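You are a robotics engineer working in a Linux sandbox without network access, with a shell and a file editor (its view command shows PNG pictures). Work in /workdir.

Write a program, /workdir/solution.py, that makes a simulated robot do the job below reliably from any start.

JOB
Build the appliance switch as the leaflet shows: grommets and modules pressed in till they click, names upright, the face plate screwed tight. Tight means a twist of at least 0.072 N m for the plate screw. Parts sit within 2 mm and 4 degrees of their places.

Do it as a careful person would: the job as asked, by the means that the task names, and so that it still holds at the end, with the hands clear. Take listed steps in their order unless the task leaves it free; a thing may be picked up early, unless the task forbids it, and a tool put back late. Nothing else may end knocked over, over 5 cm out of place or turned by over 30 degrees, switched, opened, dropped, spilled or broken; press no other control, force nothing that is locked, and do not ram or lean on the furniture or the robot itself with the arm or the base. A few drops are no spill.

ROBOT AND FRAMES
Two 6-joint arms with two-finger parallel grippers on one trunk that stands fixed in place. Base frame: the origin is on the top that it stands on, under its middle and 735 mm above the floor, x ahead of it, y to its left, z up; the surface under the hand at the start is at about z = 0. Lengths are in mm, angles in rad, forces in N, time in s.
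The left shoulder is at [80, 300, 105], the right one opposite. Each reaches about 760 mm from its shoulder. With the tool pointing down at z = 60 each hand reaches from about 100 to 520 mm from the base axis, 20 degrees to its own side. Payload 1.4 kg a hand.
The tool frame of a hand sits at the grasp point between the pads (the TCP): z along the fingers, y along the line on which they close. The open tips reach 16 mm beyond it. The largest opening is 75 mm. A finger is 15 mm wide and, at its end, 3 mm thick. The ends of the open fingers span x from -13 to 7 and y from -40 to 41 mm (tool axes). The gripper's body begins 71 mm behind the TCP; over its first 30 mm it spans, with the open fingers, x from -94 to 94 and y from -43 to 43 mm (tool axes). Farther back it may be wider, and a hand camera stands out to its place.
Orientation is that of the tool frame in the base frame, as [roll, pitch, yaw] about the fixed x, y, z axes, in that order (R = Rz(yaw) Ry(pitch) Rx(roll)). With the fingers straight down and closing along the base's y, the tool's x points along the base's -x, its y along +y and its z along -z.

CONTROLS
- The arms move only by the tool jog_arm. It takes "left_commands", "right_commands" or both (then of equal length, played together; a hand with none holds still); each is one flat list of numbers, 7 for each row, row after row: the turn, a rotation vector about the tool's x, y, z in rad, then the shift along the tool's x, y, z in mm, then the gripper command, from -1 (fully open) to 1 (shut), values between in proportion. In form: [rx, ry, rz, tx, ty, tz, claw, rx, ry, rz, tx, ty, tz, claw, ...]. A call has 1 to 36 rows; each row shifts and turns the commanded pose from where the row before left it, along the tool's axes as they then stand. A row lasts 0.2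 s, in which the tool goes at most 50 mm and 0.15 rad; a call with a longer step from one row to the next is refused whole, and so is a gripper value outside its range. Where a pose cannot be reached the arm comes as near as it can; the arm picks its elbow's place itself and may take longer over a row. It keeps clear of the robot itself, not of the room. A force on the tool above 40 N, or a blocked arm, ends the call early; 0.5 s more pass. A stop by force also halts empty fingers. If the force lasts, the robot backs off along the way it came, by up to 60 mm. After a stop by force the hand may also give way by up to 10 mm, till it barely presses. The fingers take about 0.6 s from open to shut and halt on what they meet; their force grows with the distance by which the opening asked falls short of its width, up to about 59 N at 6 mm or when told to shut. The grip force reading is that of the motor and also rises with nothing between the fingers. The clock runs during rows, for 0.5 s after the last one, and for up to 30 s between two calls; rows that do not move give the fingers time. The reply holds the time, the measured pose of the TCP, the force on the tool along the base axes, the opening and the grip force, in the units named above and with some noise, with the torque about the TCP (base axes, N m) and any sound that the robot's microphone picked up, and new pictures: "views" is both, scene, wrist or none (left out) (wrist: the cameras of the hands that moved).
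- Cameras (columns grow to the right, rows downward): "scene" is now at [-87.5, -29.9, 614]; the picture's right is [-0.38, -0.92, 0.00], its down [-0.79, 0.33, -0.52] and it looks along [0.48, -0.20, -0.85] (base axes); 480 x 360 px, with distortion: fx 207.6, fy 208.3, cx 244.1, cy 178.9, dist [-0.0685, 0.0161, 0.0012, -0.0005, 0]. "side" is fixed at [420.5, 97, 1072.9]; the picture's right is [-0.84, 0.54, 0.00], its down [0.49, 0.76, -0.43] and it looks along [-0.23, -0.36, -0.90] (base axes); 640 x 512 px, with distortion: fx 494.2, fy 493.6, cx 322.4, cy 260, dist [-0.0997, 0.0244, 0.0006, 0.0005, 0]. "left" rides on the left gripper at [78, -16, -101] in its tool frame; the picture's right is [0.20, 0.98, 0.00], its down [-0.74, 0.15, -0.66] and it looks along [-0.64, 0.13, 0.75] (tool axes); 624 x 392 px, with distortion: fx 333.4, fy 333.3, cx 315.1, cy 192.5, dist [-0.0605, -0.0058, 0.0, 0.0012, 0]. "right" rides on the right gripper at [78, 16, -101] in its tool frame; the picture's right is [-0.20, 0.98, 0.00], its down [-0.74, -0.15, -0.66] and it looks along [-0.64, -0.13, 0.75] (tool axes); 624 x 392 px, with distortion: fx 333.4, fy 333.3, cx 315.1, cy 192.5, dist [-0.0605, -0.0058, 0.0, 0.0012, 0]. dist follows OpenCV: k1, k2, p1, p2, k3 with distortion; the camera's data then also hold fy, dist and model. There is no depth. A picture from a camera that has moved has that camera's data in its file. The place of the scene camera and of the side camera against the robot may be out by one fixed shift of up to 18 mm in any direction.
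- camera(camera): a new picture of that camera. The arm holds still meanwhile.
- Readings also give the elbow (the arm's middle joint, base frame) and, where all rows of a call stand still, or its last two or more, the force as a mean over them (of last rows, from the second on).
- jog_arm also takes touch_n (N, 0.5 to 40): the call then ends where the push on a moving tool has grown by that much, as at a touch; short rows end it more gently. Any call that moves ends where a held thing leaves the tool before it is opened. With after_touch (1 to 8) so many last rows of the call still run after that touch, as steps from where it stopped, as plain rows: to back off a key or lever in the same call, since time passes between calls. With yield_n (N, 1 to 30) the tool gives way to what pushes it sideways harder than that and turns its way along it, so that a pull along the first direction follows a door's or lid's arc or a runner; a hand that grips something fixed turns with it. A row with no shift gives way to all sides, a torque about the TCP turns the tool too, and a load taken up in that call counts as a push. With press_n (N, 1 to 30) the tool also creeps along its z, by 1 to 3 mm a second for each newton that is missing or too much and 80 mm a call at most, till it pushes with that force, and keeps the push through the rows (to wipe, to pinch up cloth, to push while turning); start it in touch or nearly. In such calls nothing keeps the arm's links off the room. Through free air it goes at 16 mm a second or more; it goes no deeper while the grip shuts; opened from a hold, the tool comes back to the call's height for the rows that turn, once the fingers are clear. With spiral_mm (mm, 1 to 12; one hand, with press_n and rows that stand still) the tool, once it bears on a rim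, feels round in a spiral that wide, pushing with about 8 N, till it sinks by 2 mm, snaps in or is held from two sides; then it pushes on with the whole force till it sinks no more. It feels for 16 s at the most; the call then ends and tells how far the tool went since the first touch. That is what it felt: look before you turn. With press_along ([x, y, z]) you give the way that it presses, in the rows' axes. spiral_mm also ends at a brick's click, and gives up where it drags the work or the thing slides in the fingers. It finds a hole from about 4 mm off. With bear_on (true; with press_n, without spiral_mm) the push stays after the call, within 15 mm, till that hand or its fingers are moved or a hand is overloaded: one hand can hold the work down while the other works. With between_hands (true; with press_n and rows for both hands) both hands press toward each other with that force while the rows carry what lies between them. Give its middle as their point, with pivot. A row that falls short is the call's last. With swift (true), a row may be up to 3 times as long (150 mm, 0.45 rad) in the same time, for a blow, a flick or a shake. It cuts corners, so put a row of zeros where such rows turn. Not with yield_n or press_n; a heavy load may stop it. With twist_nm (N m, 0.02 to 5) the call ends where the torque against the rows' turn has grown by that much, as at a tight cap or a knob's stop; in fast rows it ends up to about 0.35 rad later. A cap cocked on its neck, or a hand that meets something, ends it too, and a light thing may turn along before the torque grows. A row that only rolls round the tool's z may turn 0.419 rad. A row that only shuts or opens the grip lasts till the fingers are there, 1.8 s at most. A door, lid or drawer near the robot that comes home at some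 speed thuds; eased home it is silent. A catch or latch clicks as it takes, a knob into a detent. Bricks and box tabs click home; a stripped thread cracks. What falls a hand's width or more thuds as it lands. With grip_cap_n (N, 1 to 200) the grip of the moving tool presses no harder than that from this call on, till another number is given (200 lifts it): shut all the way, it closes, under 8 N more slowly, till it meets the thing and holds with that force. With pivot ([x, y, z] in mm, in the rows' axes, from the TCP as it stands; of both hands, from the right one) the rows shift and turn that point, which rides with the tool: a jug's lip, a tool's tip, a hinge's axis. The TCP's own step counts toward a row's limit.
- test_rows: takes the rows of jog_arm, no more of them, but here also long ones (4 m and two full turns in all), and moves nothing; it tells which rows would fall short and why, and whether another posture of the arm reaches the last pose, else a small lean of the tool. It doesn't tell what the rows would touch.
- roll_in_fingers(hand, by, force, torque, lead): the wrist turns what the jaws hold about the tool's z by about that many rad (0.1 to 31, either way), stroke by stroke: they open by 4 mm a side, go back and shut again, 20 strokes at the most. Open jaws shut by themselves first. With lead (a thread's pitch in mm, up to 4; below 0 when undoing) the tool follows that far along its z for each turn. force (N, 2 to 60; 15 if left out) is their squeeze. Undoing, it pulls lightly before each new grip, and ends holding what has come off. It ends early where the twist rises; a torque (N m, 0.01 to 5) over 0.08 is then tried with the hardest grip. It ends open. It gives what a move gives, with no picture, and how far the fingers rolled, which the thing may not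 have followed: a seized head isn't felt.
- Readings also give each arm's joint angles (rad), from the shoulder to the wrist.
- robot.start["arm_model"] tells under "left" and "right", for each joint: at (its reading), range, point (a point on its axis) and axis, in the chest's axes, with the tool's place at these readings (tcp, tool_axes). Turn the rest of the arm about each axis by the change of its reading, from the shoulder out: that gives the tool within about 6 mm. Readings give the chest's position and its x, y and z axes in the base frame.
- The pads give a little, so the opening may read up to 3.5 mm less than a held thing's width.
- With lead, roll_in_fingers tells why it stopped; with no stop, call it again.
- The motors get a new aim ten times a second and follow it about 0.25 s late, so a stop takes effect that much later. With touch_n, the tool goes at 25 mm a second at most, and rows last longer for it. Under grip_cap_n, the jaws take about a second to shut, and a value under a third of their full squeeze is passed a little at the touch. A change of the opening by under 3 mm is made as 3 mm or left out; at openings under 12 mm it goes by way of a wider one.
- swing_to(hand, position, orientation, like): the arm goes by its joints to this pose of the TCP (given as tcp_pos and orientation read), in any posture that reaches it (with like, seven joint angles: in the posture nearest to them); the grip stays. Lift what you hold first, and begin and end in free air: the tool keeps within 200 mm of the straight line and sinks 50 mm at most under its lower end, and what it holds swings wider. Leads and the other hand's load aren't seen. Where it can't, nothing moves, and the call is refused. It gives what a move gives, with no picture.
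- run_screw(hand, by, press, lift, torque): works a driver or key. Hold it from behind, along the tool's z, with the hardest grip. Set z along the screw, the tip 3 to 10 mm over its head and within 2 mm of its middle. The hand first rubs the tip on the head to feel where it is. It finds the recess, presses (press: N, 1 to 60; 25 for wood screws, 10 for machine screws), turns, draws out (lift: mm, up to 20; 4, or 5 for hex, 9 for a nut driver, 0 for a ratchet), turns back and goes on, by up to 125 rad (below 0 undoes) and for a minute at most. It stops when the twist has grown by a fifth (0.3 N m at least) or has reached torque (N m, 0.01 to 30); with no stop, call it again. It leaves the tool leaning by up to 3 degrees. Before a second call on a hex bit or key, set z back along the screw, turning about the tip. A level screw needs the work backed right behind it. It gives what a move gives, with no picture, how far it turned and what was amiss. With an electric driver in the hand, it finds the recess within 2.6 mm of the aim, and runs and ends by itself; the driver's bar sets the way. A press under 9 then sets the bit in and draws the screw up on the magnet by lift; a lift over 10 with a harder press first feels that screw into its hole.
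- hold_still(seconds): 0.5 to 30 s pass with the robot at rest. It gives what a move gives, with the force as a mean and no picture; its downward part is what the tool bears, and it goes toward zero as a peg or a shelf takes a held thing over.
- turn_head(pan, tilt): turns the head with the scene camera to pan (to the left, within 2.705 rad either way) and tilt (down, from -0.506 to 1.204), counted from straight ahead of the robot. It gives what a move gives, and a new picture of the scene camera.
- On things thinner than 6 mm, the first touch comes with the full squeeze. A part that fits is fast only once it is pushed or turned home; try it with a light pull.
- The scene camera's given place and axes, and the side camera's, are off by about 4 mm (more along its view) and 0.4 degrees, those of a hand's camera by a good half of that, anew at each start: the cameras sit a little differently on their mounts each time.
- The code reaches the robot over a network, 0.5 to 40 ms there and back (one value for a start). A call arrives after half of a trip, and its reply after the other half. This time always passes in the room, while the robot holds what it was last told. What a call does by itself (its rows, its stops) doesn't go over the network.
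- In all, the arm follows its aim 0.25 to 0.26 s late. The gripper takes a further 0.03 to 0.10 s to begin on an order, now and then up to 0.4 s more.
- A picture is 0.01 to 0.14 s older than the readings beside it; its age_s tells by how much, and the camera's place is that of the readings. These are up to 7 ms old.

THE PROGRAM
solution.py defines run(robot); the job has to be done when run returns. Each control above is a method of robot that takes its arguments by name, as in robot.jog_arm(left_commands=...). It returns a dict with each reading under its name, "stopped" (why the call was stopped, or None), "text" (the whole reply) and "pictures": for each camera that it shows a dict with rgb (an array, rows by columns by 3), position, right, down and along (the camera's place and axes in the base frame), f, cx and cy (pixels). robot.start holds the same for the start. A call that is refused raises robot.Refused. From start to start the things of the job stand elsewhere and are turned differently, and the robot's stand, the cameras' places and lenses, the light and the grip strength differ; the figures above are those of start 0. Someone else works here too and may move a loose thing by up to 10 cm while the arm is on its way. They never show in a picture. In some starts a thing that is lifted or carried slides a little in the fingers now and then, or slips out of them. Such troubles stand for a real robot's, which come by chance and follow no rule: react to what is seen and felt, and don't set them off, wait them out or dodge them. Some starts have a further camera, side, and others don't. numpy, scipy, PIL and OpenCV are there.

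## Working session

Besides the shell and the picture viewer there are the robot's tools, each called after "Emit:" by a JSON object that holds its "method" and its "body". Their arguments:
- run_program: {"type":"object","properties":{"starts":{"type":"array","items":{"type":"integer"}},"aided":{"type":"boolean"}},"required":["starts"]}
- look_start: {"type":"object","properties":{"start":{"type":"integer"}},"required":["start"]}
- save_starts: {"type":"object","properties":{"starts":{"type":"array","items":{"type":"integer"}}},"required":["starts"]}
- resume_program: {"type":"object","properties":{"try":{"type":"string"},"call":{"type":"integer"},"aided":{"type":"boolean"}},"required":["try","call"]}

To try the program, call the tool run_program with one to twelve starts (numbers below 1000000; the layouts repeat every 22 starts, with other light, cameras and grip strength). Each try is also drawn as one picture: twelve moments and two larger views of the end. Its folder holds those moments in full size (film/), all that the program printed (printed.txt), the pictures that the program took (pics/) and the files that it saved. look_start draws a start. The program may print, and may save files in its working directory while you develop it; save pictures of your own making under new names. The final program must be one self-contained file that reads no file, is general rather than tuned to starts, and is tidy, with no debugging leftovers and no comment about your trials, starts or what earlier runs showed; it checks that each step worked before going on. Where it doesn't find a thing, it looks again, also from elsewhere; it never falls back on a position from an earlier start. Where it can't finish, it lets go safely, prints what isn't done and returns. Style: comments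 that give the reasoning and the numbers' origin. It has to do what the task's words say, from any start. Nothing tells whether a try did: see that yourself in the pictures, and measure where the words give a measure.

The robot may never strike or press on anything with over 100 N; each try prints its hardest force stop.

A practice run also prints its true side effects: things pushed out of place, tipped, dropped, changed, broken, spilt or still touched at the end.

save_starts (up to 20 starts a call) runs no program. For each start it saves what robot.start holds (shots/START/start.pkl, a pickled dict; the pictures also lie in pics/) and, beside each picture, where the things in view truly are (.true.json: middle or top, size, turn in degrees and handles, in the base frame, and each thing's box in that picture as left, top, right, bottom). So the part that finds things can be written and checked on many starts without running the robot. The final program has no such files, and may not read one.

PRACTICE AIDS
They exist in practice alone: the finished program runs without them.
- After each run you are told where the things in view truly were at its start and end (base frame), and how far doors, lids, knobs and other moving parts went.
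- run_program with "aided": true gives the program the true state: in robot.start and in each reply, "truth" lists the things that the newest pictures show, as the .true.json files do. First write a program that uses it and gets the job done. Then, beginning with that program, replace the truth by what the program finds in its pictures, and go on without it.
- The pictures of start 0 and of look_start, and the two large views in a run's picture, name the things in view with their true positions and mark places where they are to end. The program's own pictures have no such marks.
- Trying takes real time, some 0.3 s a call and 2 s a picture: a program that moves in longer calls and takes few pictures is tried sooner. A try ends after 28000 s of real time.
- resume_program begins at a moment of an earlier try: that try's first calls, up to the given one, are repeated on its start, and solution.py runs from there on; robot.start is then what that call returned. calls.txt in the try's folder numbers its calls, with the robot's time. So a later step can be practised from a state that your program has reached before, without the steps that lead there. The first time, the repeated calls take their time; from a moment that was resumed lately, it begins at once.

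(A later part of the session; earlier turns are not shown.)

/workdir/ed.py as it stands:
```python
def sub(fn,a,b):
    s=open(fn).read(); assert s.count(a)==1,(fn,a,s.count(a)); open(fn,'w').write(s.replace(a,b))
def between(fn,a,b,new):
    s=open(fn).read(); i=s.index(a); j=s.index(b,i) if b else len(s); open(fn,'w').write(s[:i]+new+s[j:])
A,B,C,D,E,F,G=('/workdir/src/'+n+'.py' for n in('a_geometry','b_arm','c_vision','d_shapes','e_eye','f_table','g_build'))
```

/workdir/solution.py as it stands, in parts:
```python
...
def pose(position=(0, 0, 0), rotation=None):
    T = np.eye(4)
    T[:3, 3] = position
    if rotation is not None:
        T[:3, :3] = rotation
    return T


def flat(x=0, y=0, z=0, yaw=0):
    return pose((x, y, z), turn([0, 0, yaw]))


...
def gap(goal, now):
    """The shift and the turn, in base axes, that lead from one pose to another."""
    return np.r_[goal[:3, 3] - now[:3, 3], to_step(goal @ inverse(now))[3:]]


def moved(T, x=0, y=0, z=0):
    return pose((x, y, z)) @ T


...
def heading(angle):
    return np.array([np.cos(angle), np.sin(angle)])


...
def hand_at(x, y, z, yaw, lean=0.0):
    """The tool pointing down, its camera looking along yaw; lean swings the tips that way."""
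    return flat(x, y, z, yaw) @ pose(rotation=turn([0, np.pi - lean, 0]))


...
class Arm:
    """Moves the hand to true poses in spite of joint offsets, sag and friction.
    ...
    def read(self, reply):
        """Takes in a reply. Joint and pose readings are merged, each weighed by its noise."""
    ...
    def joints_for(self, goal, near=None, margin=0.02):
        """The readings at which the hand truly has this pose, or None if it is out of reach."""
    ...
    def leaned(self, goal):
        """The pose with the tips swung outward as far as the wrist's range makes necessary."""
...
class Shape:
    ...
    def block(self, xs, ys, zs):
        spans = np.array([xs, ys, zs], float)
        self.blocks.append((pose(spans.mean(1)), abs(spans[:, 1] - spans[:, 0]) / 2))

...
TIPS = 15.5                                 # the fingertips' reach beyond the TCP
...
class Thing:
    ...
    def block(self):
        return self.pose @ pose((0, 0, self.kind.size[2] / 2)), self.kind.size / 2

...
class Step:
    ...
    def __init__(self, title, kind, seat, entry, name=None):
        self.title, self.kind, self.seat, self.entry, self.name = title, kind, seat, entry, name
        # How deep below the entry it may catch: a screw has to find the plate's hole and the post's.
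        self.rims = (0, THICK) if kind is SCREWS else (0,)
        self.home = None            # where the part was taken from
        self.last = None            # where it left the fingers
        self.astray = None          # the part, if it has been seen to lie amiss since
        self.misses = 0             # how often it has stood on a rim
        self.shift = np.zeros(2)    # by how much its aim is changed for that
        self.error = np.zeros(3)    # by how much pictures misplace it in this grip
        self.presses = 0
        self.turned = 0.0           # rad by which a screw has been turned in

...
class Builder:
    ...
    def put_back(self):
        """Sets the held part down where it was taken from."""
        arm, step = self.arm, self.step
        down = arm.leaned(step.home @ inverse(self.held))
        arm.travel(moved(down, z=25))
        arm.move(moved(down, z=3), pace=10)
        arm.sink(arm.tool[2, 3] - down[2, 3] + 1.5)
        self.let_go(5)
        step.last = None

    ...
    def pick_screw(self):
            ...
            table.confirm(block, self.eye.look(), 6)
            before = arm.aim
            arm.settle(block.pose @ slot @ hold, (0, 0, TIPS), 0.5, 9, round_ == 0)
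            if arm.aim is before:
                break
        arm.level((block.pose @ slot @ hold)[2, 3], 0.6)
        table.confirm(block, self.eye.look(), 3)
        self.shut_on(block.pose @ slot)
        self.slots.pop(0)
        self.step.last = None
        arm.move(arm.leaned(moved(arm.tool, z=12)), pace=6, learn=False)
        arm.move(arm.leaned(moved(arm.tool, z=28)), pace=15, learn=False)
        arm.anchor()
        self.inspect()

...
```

```bash
cd /workdir; cat src/e_eye.py src/f_table.py
```

```text
# ---------------------------------------------------------------------------------------------
# The hand camera, and the calibration of camera and joints against the box
# ---------------------------------------------------------------------------------------------

# The camera's place on the tool, and its right, down and forward axes, from the robot's data.
MOUNT = pose((78, 16, -101), Rotation.from_matrix(np.transpose(
    [(-0.20, 0.98, 0.00), (-0.74, -0.15, -0.66), (-0.64, -0.13, 0.75)])).as_matrix())
CLEAR = 0.86        # the share of edge points that must fit to calibrate by; right fits have about 0.95


class Eye:
    """Takes pictures and knows where they truly were taken from.

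    The hand's true pose differs from the reading mainly by a fixed offset in each joint. These
    offsets, the camera's seat and the box's place are solved together from pictures of the
    fingers (which give the seat) and of the box (which stands level on the table).
    """

    def __init__(self, arm):
        self.arm, self.mount, self.box = arm, MOUNT, None
        self.sightings = []         # (joint readings or None, fitted pose in the camera, weights)

    def picture(self):
        reply = self.arm.robot.camera(camera=self.arm.side)
        self.arm.heard += str(reply.get("heard", ""))
        return reply["pictures"][self.arm.side]

    def look(self):
        view = View(self.picture(), self.arm.tool @ self.mount)
        view.q = self.arm.q
        for hull in hand_hulls(self.arm.opening):
            view.cover(apply(self.arm.tool, hull))
        return view

    def note(self, view, fit, q, floor):
        """Keeps a fit for the calibration; floor is what no fit can beat (play in the joints)."""
        covariance = np.linalg.inv(fit.known + 1e-6 * np.eye(6))
        seen = inverse(view.camera) @ fit.pose
        lever = np.array([to_step(inverse(seen) @ from_step(step) @ seen) for step in np.diag(floor)])
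        weights = np.linalg.cholesky(np.linalg.inv(covariance + lever.T @ lever)).T
        self.sightings.append((q, seen, weights))

    def calibrate(self):
        arm = self.arm
        self.note_fingers()
        arm.ask(0)                                  # shut fingers hide least
        self.seek_box()
        # From three sides and at several heights and leans, so that every joint takes new angles.
        # The places that show most of the box come first, while the least is known.
        for place in 2 * ((-100, -60, 200, 0.2, 0.2), (-140, 30, 145, -0.3), (-40, -40, 140, -1.5),
                          (40, 0, 125, -1.6), (0, 40, 140, 1.5), (-70, 60, 125, 1.2), (0, -20, 110, -1.57)):
            arm.travel(self.box @ hand_at(*place))
            self.sight_box(self.look())
            if sum(q is not None for q, _, _ in self.sightings) == 8:
                return
        raise Failed("the box does not show well enough to calibrate by")

    def sight_box(self, view):
        """Fits the box, whose many parallel edges are easily confused: it tries out how the hand
        may be turned against its reading until nearly every edge fits."""
        turns = itertools.product((0, -0.04, 0.04), (0, -0.04, 0.04), (0, -0.04, 0.04, -0.08, 0.08))
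        wrist, fits = self.arm.tool @ pose((-44, 0, -168)), []
        for turned in sorted(turns, key=np.linalg.norm):
            guess = wrist @ pose(rotation=turn(turned)) @ inverse(wrist) @ self.box
            fits.append(Fit(view, BOX, guess, [8] * 3 + [0.05] * 3, (12, 8, 6, 4, 3, 2)))
            if fits[-1].match > 0.95:
                break
        fit = max(fits, key=lambda fit: fit.match)
        if fit.match < CLEAR:
            fit = find_box(view, self.box)
        if fit:
            if apart(fit.pose, self.box) > 35:      # it has been moved: the earlier pictures are void
                self.box, self.sightings = None, [seen for seen in self.sightings if seen[0] is None]
            self.note_box(view, fit)

    def seek_box(self):
        """Looks for the box from one place after another, first straight ahead of the arm."""
        for bearing, reach in itertools.product((0, -0.4, 0.4, -0.8, 0.8), (270, 190)):
            self.arm.travel(hand_at(*(self.arm.axis + reach * heading(bearing)), 150, bearing), 130)
            view = self.look()
            fit = find_box(view, flat(*(self.arm.axis + (reach + 10) * heading(bearing))))
            if fit:
                return self.note_box(view, fit)
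        raise Failed("the box is not to be found")

    def find_box_again(self, shape):
        """For a box that has been moved, with all that is in it by now."""
        for place in ((-110, 0, 150, 0), (-40, -60, 150, -1.4), (-40, 60, 150, 1.4)):
            self.arm.travel(self.arm.drawn_in(self.box @ hand_at(*place), self.arm.ring), 130)
            view = self.look()
            fit = max((Fit(view, shape, T, [5] * 3 + [0.02] * 3, (10, 8, 6, 4, 3, 2)) for T in
                       [self.box] + box_places(view, shape, self.box)), key=lambda fit: fit.match)
            if fit.match > 0.68 and fit.shown > 0.3:
                self.box = flat(*fit.pose[:2, 3], 0, yaw_of(fit.pose))
                return
        raise Failed("the box is not to be found")

    def note_fingers(self):
        """Takes the camera's seat from the open fingers, before another background if need be."""
        arm = self.arm
        for bearing in (-0.9, -0.5, 0.3, None):
            view, edges = View(self.picture(), self.mount), finger_edges(arm.opening, self.mount[:3, 3])
            fit = max((Fit(view, edges, pose(shift), [3] * 3 + [0.005] * 3)
                       for shift in itertools.product((-4, 0, 4), repeat=3)), key=lambda fit: fit.match)
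            if fit.match > CLEAR:
                self.note(view, Fit(view, edges, fit.pose, [3] * 3 + [0.005] * 3), None, [0.1] * 3 + [1e-3] * 3)
                return self.solve()
            if bearing is not None:
                arm.travel(hand_at(*(arm.axis + 220 * heading(bearing)), 150, bearing), 130)
        raise Failed("the fingers do not show well enough to calibrate by")

    def note_box(self, view, fit):
        self.box = fit.pose if self.box is None else self.box
        self.note(view, fit, view.q, [0.4] * 3 + [2.5e-3] * 3)
        self.solve()

    def solve(self):
        box = np.eye(4) if self.box is None else self.box
        # Joints are out by up to some degrees, the wrist's most; the camera's seat by 3 mm and a
        # third of a degree. An offset of the first joint does no harm, as it turns all alike.
        spread = np.array([0.002, 0.02, 0.02, 0.04, 0.03, 0.05] + [3] * 3 + [0.006] * 3)

        def misses(x):
            mount, out = MOUNT @ from_step(x[6:12]), [x[:12] / spread]
            for q, seen, weights in self.sightings:
                thing = np.eye(4) if q is None else (
                    inverse(self.arm.chain.forward(q + x[:6])[0]) @ flat(x[12], x[13], 0, x[14]))
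                out.append(weights @ to_step(inverse(seen) @ inverse(mount) @ thing))
            return np.concatenate(out)

        x = np.r_[self.arm.offsets, to_step(inverse(MOUNT) @ self.mount), box[:2, 3], yaw_of(box)]
        x = optimize.least_squares(misses, x, x_scale=np.r_[spread, 5, 5, 0.02],
                                   loss="soft_l1", f_scale=2.0, max_nfev=15).x
        self.arm.offsets, self.mount = x[:6], MOUNT @ from_step(x[6:12])
        if self.box is not None:
            self.box = flat(x[12], x[13], 0, x[14])


def box_places(view, shape, box):
    """Where a box may be that has been pushed by up to 10 cm and turned a little."""
    return [T for _, T in search(view, shape, box, 110, np.arange(-0.6, 0.61, 0.04), 3, 3, 0)]


def find_box(view, around):
    """Finds the empty box with a camera that may still be tilted by some degrees from its reading."""
    camera, fits = view.camera, []
    for pitch, roll in itertools.product(np.radians([-4, 0, 4]), repeat=2):
        view.camera = pose(camera[:3, 3], turn([roll, pitch, 0]) @ camera[:3, :3])
        for _, T in search(view, BOX, around, 130, np.radians(np.arange(-45, 45, 3)), cell=4, least=0):
            # The box is nearly square; its top is the side with the red stripe.
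            T = max((T @ flat(yaw=k * np.pi / 2) for k in range(4)), key=lambda T: redness(view, T))
            fit = Fit(view, BOX, T, [20] * 3 + [0.1] * 3, (14, 10, 8, 6, 4, 3, 2))
            fit.pose = camera @ inverse(view.camera) @ fit.pose
            fits.append(fit)
    view.camera = camera
    fits = [fit for fit in fits if fit.match > CLEAR and fit.shown > 0.4 and redness(view, fit.pose) > 0.5]
    return max(fits, key=lambda fit: fit.match, default=None)


def redness(view, box):
    """The share of the stripe's places in view that are red."""
    points = np.array([(94, y, 20) for y in range(-96, 97, 4)], float)
    points = points[~BOX.hides(points, apply(inverse(box), view.camera[:3, 3]))]
    colours = view.colours(apply(box, points)) if len(points) else np.zeros((0, 3))
    red = colours[:, 0] - colours[:, 1] > 2 * abs(colours[:, 1] - colours[:, 2]) + 0.06
    return red.sum() / max(len(colours), 4)


# ---------------------------------------------------------------------------------------------
# What lies where
# ---------------------------------------------------------------------------------------------

ROUND = 12          # the turns of a round thing: it is gripped from one of so many sides
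SURE = 0.74         # true fits have over 0.78 of their points on edges, false ones up to 0.72
LEAFLET = 155       # how far behind the box's middle the leaflet stands, at the least
OTHER_JOB = 400     # how far to its left the things of another job begin


class Kind:
    """A kind of loose thing.

    turns tells in how many ways about z it looks alike, lies at which heights it may lie. A part
    is gripped across its x, where it is width wide, with the fingertips tips over its underside.
    It counts as in its hole once it shows inside below the rim: about half as deep as it goes freely.
    """

    def __init__(self, name, shape, size, turns, lies=(0.0,), width=None, tips=None, inside=2.2, clicks=False):
        self.name, self.shape, self.size, self.turns, self.lies = name, shape, np.array(size), turns, lies
        self.width, self.tips, self.inside, self.clicks = width, tips, inside, clicks
        # Places and turns are searched in steps that move the outline by about a cell.
        radius = np.hypot(*self.size[:2]) / 2
        self.cell = 1.5 if radius < 20 else 2.0 if radius < 50 else 3.0
        self.yaws = np.arange(0, 2 * np.pi / turns, 2.2 * self.cell / radius) if turns < ROUND else [0.0]

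    def fit(self, view, T, height=1.5, front=None):
        """Fits the shape, taking it to lie about as it does at T, within so much in height."""
        tilt = 0.01 if tilt_of(T) < 0.04 else 0.04
        return Fit(view, self.shape, T, [4, 4, height, tilt, tilt, 0.15 if self.turns < ROUND else 0.01],
                   (6, 4, 3, 2), front)


GROMMETS = Kind("grommet", GROMMET, (26, 26, 16), ROUND, width=26, tips=9.0, clicks=True)
YOKES = Kind("yoke", YOKE, (48, 131, THICK), 2, (RAILS, 0.0), width=48, tips=-3.5)
MODULES = Kind("module", MODULE, (38.1, 24.6, 33.5), 1, width=38.1, tips=22.0, clicks=True)
PLATES = Kind("face plate", PLATE, (146, 146, THICK), 2, (RAILS, 0.0), width=24.4, tips=3.5, inside=1.3)
SCREWS = Kind("screw", SCREW, (9, 9, 20), ROUND, width=9, tips=13.5, inside=1.5)
BLOCKS = Kind("screw block", BLOCK, (30, 70, 20), 2)
STANDS = Kind("driver's stand", STAND, (70, 105, 70), 2)
SMALL, FLAT, WOODEN = (GROMMETS, MODULES), (YOKES, PLATES), (BLOCKS, STANDS)

# The rockers' colours as shares of the bezel's white, in the leaflet's order.
COLOURS = {"oven": (0.74, 0.24, 0.22), "hob": (0.91, 0.5, 0.23), "hood": (0.58, 0.58, 0.59),
           "tap": (0.93, 0.78, 0.22), "fridge": (0.26, 0.37, 0.64), "freezer": (0.2, 0.2, 0.2),
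           "dishes": (0.31, 0.54, 0.34), "wine": (0.42, 0.31, 0.54)}
FOREIGN = 0.25      # a colour that is more unlike them all is no rocker's

# Where the hand goes to look (x, y, z, yaw and lean in the box's frame). The first places show the
# driver's stand, the next all that is laid out to the right twice, clear of the fingers, and the
# next the rack to the left.
STAND_VIEWS = ((-73, -192, 140, 0.45), (-138, -249, 140, -0.9, 0.2), (-99, -125, 140, 0.15, 0.2))
RIGHT_VIEWS = ((0, -160, 110, -1.5), (-20, -200, 140, -1.5), (-60, -240, 110, -0.3), (-80, -260, 110, -1.2),
               (-100, -260, 140, -1.8), (-220, -200, 110, 0), (-80, -100, 110, -1.8))
LEFT_VIEWS = ((-165, 170, 130, 1.57), (-80, 170, 130, 1.57), (-20, 160, 130, 1.3))
OTHER_VIEWS = ((0, -70, 130, -0.6), (-130, -130, 130, -0.9), (-200, -280, 130, -1.6), (-140, -20, 130, -1.7),
               (-140, 20, 130, 1.7), (0, 70, 130, 0.6), (-120, 250, 130, 1.0), (-220, 200, 130, 1.6))


def rocker_colour(view, T):
    """The rocker's colour as a share of the bezel's white, or None where they don't show.

    Gloss only ever lightens a colour, so the darker of the rocker's two faces is taken. The
    colour bleeds into the narrow bezel, so the whitest places on that are taken.
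    """
    high = BEZEL[1]
    faces = [view.colours(apply(T, [(x + dx, y, high + z) for dx in (-1.5, 1.5) for y in (-5, 0, 5)]))
             for x, z in ((-9, 1.5), (1, 3))]
    bezel = view.colours(apply(T, [(x, y, high) for x in (-16.5, 17) for y in range(-9, 10, 3)]))
    if min(map(len, [*faces, bezel])) < 4:
        return None
    white = bezel[np.argsort(bezel.min(1))[-3:]].mean(0)
    return min((np.median(face, 0) for face in faces), key=np.sum) / np.maximum(white, 0.02)


def upright(view, T):
    """How much whiter a module is where T has its name than at the other end (-1 to 1)."""
    name, rocker = (view.colours(apply(T, [(side * x, y, BEZEL[1] + 0.75) for x in (9.5, 11, 12.5)
                                           for y in range(-7, 8, 2)])) for side in (1, -1))
    if min(len(name), len(rocker)) < 12:
        return 0.0
    name, rocker = np.percentile(name.min(1), 80), np.percentile(rocker.min(1), 80)     # between the letters
    return (name - rocker) / max(name, rocker, 0.05)


def unlike(colour, name):
    """How far a colour is from that of this module, with some gloss or shade on it."""
    true = np.array(COLOURS[name])
    gloss, shade = np.meshgrid(np.arange(-0.15, 0.7, 0.05), np.arange(0.55, 1.16, 0.05))
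    seen = (true + gloss[..., None] * (1 - true)) * shade[..., None]
    return (np.linalg.norm(seen - colour, axis=2) + 0.2 * abs(gloss) + 0.2 * abs(shade - 1)).min()


class Thing:
    def __init__(self, kind, T, sure=False):
        self.kind, self.pose = kind, T
        self.distance, self.match, self.colours = np.inf, 0.0, []
        # Toward a module's name, summed over all sightings, since glare can spoil a single one.
        self.pointing = 3 * T[:3, 0] if sure else np.zeros(3)

    def block(self):
        return self.pose @ pose((0, 0, self.kind.size[2] / 2)), self.kind.size / 2

    def note(self, view, fit):
        """Takes in a sighting; the nearest one gives the pose."""
        distance = np.linalg.norm(view.camera[:3, 3] - fit.pose[:3, 3])
        if distance < self.distance + 30:
            level = tilt_of(self.pose) < 0.04
            self.pose = flat(*fit.pose[:3, 3], yaw_of(fit.pose)) if level else fit.pose
            self.distance = distance
        self.match = max(self.match, fit.match)
        if self.kind is MODULES:
            colour = rocker_colour(view, fit.pose)
            self.colours += [] if colour is None else [colour]
            self.pointing = self.pointing + fit.pose[:3, 0] * (upright(view, fit.pose) + 0.02)
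            if self.pointing @ self.pose[:3, 0] < 0:
                self.pose = self.pose @ flat(yaw=np.pi)

    def unlike(self, name):
        """Over all sightings; one that is far off, as at a shadow's edge, does not decide."""
        return np.mean([min(unlike(colour, name), 0.3) for colour in self.colours] or [np.inf])


class Table:
    """The box with what is in it, and the loose things as the hand camera last saw them."""

    def __init__(self, eye):
        self.eye, self.arm, self.things = eye, eye.arm, []
        self.layout = None                          # where the box stood at first
        self.built = BOX                            # in the box's frame
        self.names = list(COLOURS)                  # of the modules that are not in yet

    def all(self, kind):
        return [thing for thing in self.things if thing.kind is kind]

    def forget(self, thing):
        self.things = [other for other in self.things if other is not thing]

    def work(self):
        """The box and what is in it, in the base frame."""
        return Shape((self.built, self.eye.box))

    def scan(self, view, kinds):
        """Enters the things of these kinds that show in the near part of a view."""
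        ahead = apply(view.camera, (0, -30, 250))
        for kind in kinds:
            radius, count = 250 if kind in WOODEN else 190, 10 if kind in SMALL else 3
            for height in kind.lies:
                for _, T in search(view, kind.shape, flat(*ahead[:2], height), radius, kind.yaws, kind.cell, count):
                    self.enter(view, kind, T)

    def may_lie(self, kind, T):
        """False in the box, in the leaflet's pictures, at the other job and out of reach."""
        x, y, _ = apply(inverse(self.layout), T[:3, 3])
        return (abs(apply(inverse(self.eye.box), T[:3, 3])[:2]).max() > 95 and y < OTHER_JOB
                and x < LEAFLET + (40 if y < -280 else 0) and self.arm.reach(T) < (600 if kind is STANDS else 540))

    def enter(self, view, kind, T):
        """Enters a thing if it does lie at about T."""
        fit = kind.fit(view, T)
        if kind is MODULES and fit.match > 0.5:
            # The outline is the same either way round, all but the rocker's.
            fit = max(fit, kind.fit(view, fit.pose @ flat(yaw=np.pi)),
                      key=lambda fit: fit.match + upright(view, fit.pose))
        # Plain blocks have few edges, which floor boards and furniture can mimic.
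        if fit.match < SURE + 0.08 * (kind in WOODEN) or fit.shown < 0.6 or not self.may_lie(kind, fit.pose):
            return
        new = Thing(kind, T)
        new.note(view, fit)
        if kind is MODULES and min(map(new.unlike, COLOURS)) > FOREIGN:
            return
        for thing in self.things:
            distance = apart(thing.pose, fit.pose)
            if thing.kind is kind and distance < 12:
                return thing.note(view, fit)
            if distance < (kind.size[:2].min() + thing.kind.size[:2].min()) / 2 - 4:
                # Two things cannot be in one place: the better fit stays.
                if thing.match > fit.match + 0.03:
                    return
                self.forget(thing)
        self.things.append(new)

    def confirm(self, thing, view, radius):
        """Takes a thing's pose afresh from a close view. If it is gone, it is forgotten."""
        kind = thing.kind
        guesses = [thing.pose] + [T for _, T in search(view, kind.shape, thing.pose, radius, [0.0], kind.cell)]
        # Far from the box the calibrated height may be out by a centimetre.
        fit = max((kind.fit(view, T, 4, self.work()) for T in guesses), key=lambda fit: fit.match)
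        if fit.match < SURE - 0.06 or fit.shown < 0.25:
            self.forget(thing)
            self.scan(view, [kind])
            raise Failed(f"the {kind.name} is not where it was seen")
        thing.distance = np.inf
        thing.note(view, fit)
        if thing.pose[:3, 0] @ fit.pose[:3, 0] < 0:
            raise Failed("from close by, the module lies the other way round")

    def look_from(self, T):
        """Looks from a pose, or from nearer the arm's axis if the driver is or may be in the way."""
        arm = self.arm
        if not self.all(STANDS) or clearance(arm.outline(T, 0), self.obstacles()) < 15:
            T = arm.drawn_in(T, arm.ring)
        arm.ask(0)                                  # shut fingers hide least
        arm.travel(T)
        return self.eye.look()

    def scan_from(self, place, kinds):
        self.scan(self.look_from(self.layout @ hand_at(*place)), kinds)
        if self.all(STANDS):
            # The wrist's motor reaches 145 mm beyond the TCP, the driver 30 mm from its middle.
            self.arm.ring = min(340, *(self.arm.reach(stand.pose) - 175 for stand in self.all(STANDS)))

    def survey(self):
        self.layout = self.eye.box
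        for place in STAND_VIEWS:
            if not self.all(STANDS):
                self.scan_from(place, WOODEN)
        for place in RIGHT_VIEWS:
            self.scan_from(place, SMALL + WOODEN)
        for place in LEFT_VIEWS:
            self.scan_from(place, FLAT)

    def choose(self, kind, name):
        """The thing to take, or None. Names are given out to all modules at once, by colour."""
        things = self.all(kind)
        if kind is MODULES and things:
            costs = np.array([[thing.unlike(other) for thing in things] for other in self.names])
            for row, column in zip(*optimize.linear_sum_assignment(np.minimum(costs, FOREIGN))):
                if self.names[row] == name and costs[row, column] < FOREIGN:
                    return things[column]
            return None
        best = max((thing.match for thing in things), default=0)
        return min((thing for thing in things if thing.match > best - 0.12), default=None,
                   key=lambda thing: apart(thing.pose, self.eye.box))

    def find(self, kind, name=None):
        """Gives a thing, looking for it from one place after another if it is not known."""
        usual = LEFT_VIEWS if kind in FLAT else RIGHT_VIEWS
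        others = [place for place in OTHER_VIEWS + RIGHT_VIEWS + LEFT_VIEWS if place not in usual]
        for place in (*usual, *others):
            # Grey is told from glossy black, or yellow from orange, only once both have been seen.
            doubtful = name and len(self.all(kind)) < len(self.names) and place in usual
            if self.choose(kind, name) and not doubtful:
                break
            self.scan_from(place, [kind])
        thing = self.choose(kind, name)
        if thing is None:
            raise Failed(f"no {kind.name} is to be found")
        return thing

    def find_fallen(self, kind, last):
        """Gives a flat part that has left the fingers at last, or None. It may lean on anything
        there, so all heights and tilts are tried."""
        bearing = np.arctan2(*(last[:2, 3] - self.arm.axis)[::-1])
        tilts = [tilt for tilt in itertools.product(np.arange(-3, 4) * 0.16, repeat=2) if np.hypot(*tilt) < 0.52]
        for yaw in bearing + np.array([0, -0.8, 0.8]):
            view, guesses = self.look_from(hand_at(*(last[:2, 3] - 30 * heading(yaw)), 160, yaw)), []
            for tilt, height in itertools.product(tilts, range(4, 85, 10)):
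                around = pose((*last[:2, 3], height), turn([*tilt, 0])) @ flat(yaw=yaw_of(last))
                guesses += search(view, kind.shape, around, 80, np.arange(-0.6, 0.61, 0.08), 4)
            fits = [Fit(view, kind.shape, T, [6, 6, 8, 0.1, 0.1, 0.1], (10, 8, 6, 4, 3, 2), self.work())
                    for _, T in sorted(guesses, key=lambda guess: -guess[0])[:30]]
            fit = max((fit for fit in fits if fit.shown > 0.4), key=lambda fit: fit.match, default=None)
            if fit and fit.match > 0.8:
                return Thing(kind, fit.pose)

    def obstacles(self, but=None):
        """Blocks that the hand has to keep off, besides the box."""
        blocks = [thing.block() for thing in self.things if thing is not but]
        blocks += [(stand.pose @ pose((0, 0, 150)), np.array([23, 23, 80])) for stand in self.all(STANDS)]
        # The leaflet stands behind box and screw block, and leans back by 25 degrees or more.
        foot = max([LEAFLET - 8] + [apply(inverse(self.layout), block.pose[:3, 3])[0] + 25
                                    for block in self.all(BLOCKS)])
        leaflet = self.layout @ pose((foot, 0, 0), turn([0, np.radians(25), 0])) @ pose((50, -20, 170))
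        return blocks + [(leaflet, np.array([50, 240, 170])), (pose((0, 0, -50)), np.array([2e3, 2e3, 50]))]


def clearance(points, blocks):
    """The least distance of the points from the blocks; below 0 where they are inside."""
    least = np.inf
    for B, half in blocks:
        beyond = abs(apply(inverse(B), points)) - half
        least = min(least, (np.linalg.norm(np.maximum(beyond, 0), axis=1) + np.minimum(beyond.max(1), 0)).min())
    return least
```

```bash
cd /workdir; python3 - <<'E'
from ed import *
sub(G,'''        self.slots.pop(0)
        self.step.last = None
''','''        self.slots.pop(0)
        # Should it have to be set down, the table where the modules lay is safer than the block.
        self.step.last, self.step.home = None, flat(*(arm.axis + 240 * heading(-1.2)), 0, np.pi / 2 - 1.2)
''')
sub(G,'''        self.home = None            # where the part was taken from
''','''        self.home = None            # where the part can be set down: mostly where it was taken from
''')
sub(G,'''        """Sets the held part down where it was taken from."""
''','''        """Sets the held part down, to be taken anew or to leave the hand free."""
''')
E
rm -f resume.txt; cat src/*.py > solution.py; python3 -m pyflakes solution.py; awk 'length>120' solution.py; python3 - <<'E'
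import pickle,numpy as np
exec(open('/workdir/solution.py').read())
import glob
st=pickle.load(open(sorted(glob.glob('/workdir/shots/*/start.pkl'))[0],'rb'))
class R: start=st
arm=Arm(R,'right')
home=flat(*(arm.axis + 240 * heading(-1.2)), 0, np.pi / 2 - 1.2)
for lean in (0,.2,.4,.6,.8):
    hold=hand_at(0,0,14,-np.pi/2,lean)@pose((0,0,-TIPS))
    d=home@hold
    print(lean,d[:3,3].round(),arm.joints_for(d) is not None, arm.joints_for(moved(d,z=25)) is not None, np.linalg.norm(gap(arm.leaned(d),d)))
E
rm -rf src_052; cp -r src src_052; md5sum solution.py
```

```text
0 [ 147. -524.   30.] True True 0.0
0.2 [ 146. -521.   29.] True True 0.0
0.4 [ 145. -518.   28.] True True 0.0
0.6 [ 144. -516.   27.] True True 0.0
0.8 [ 143. -513.   25.] True True 0.0
52a07d93eb8f43c0198b5d247c9f84c1  solution.py
python3.13: No module named pyflakes
```

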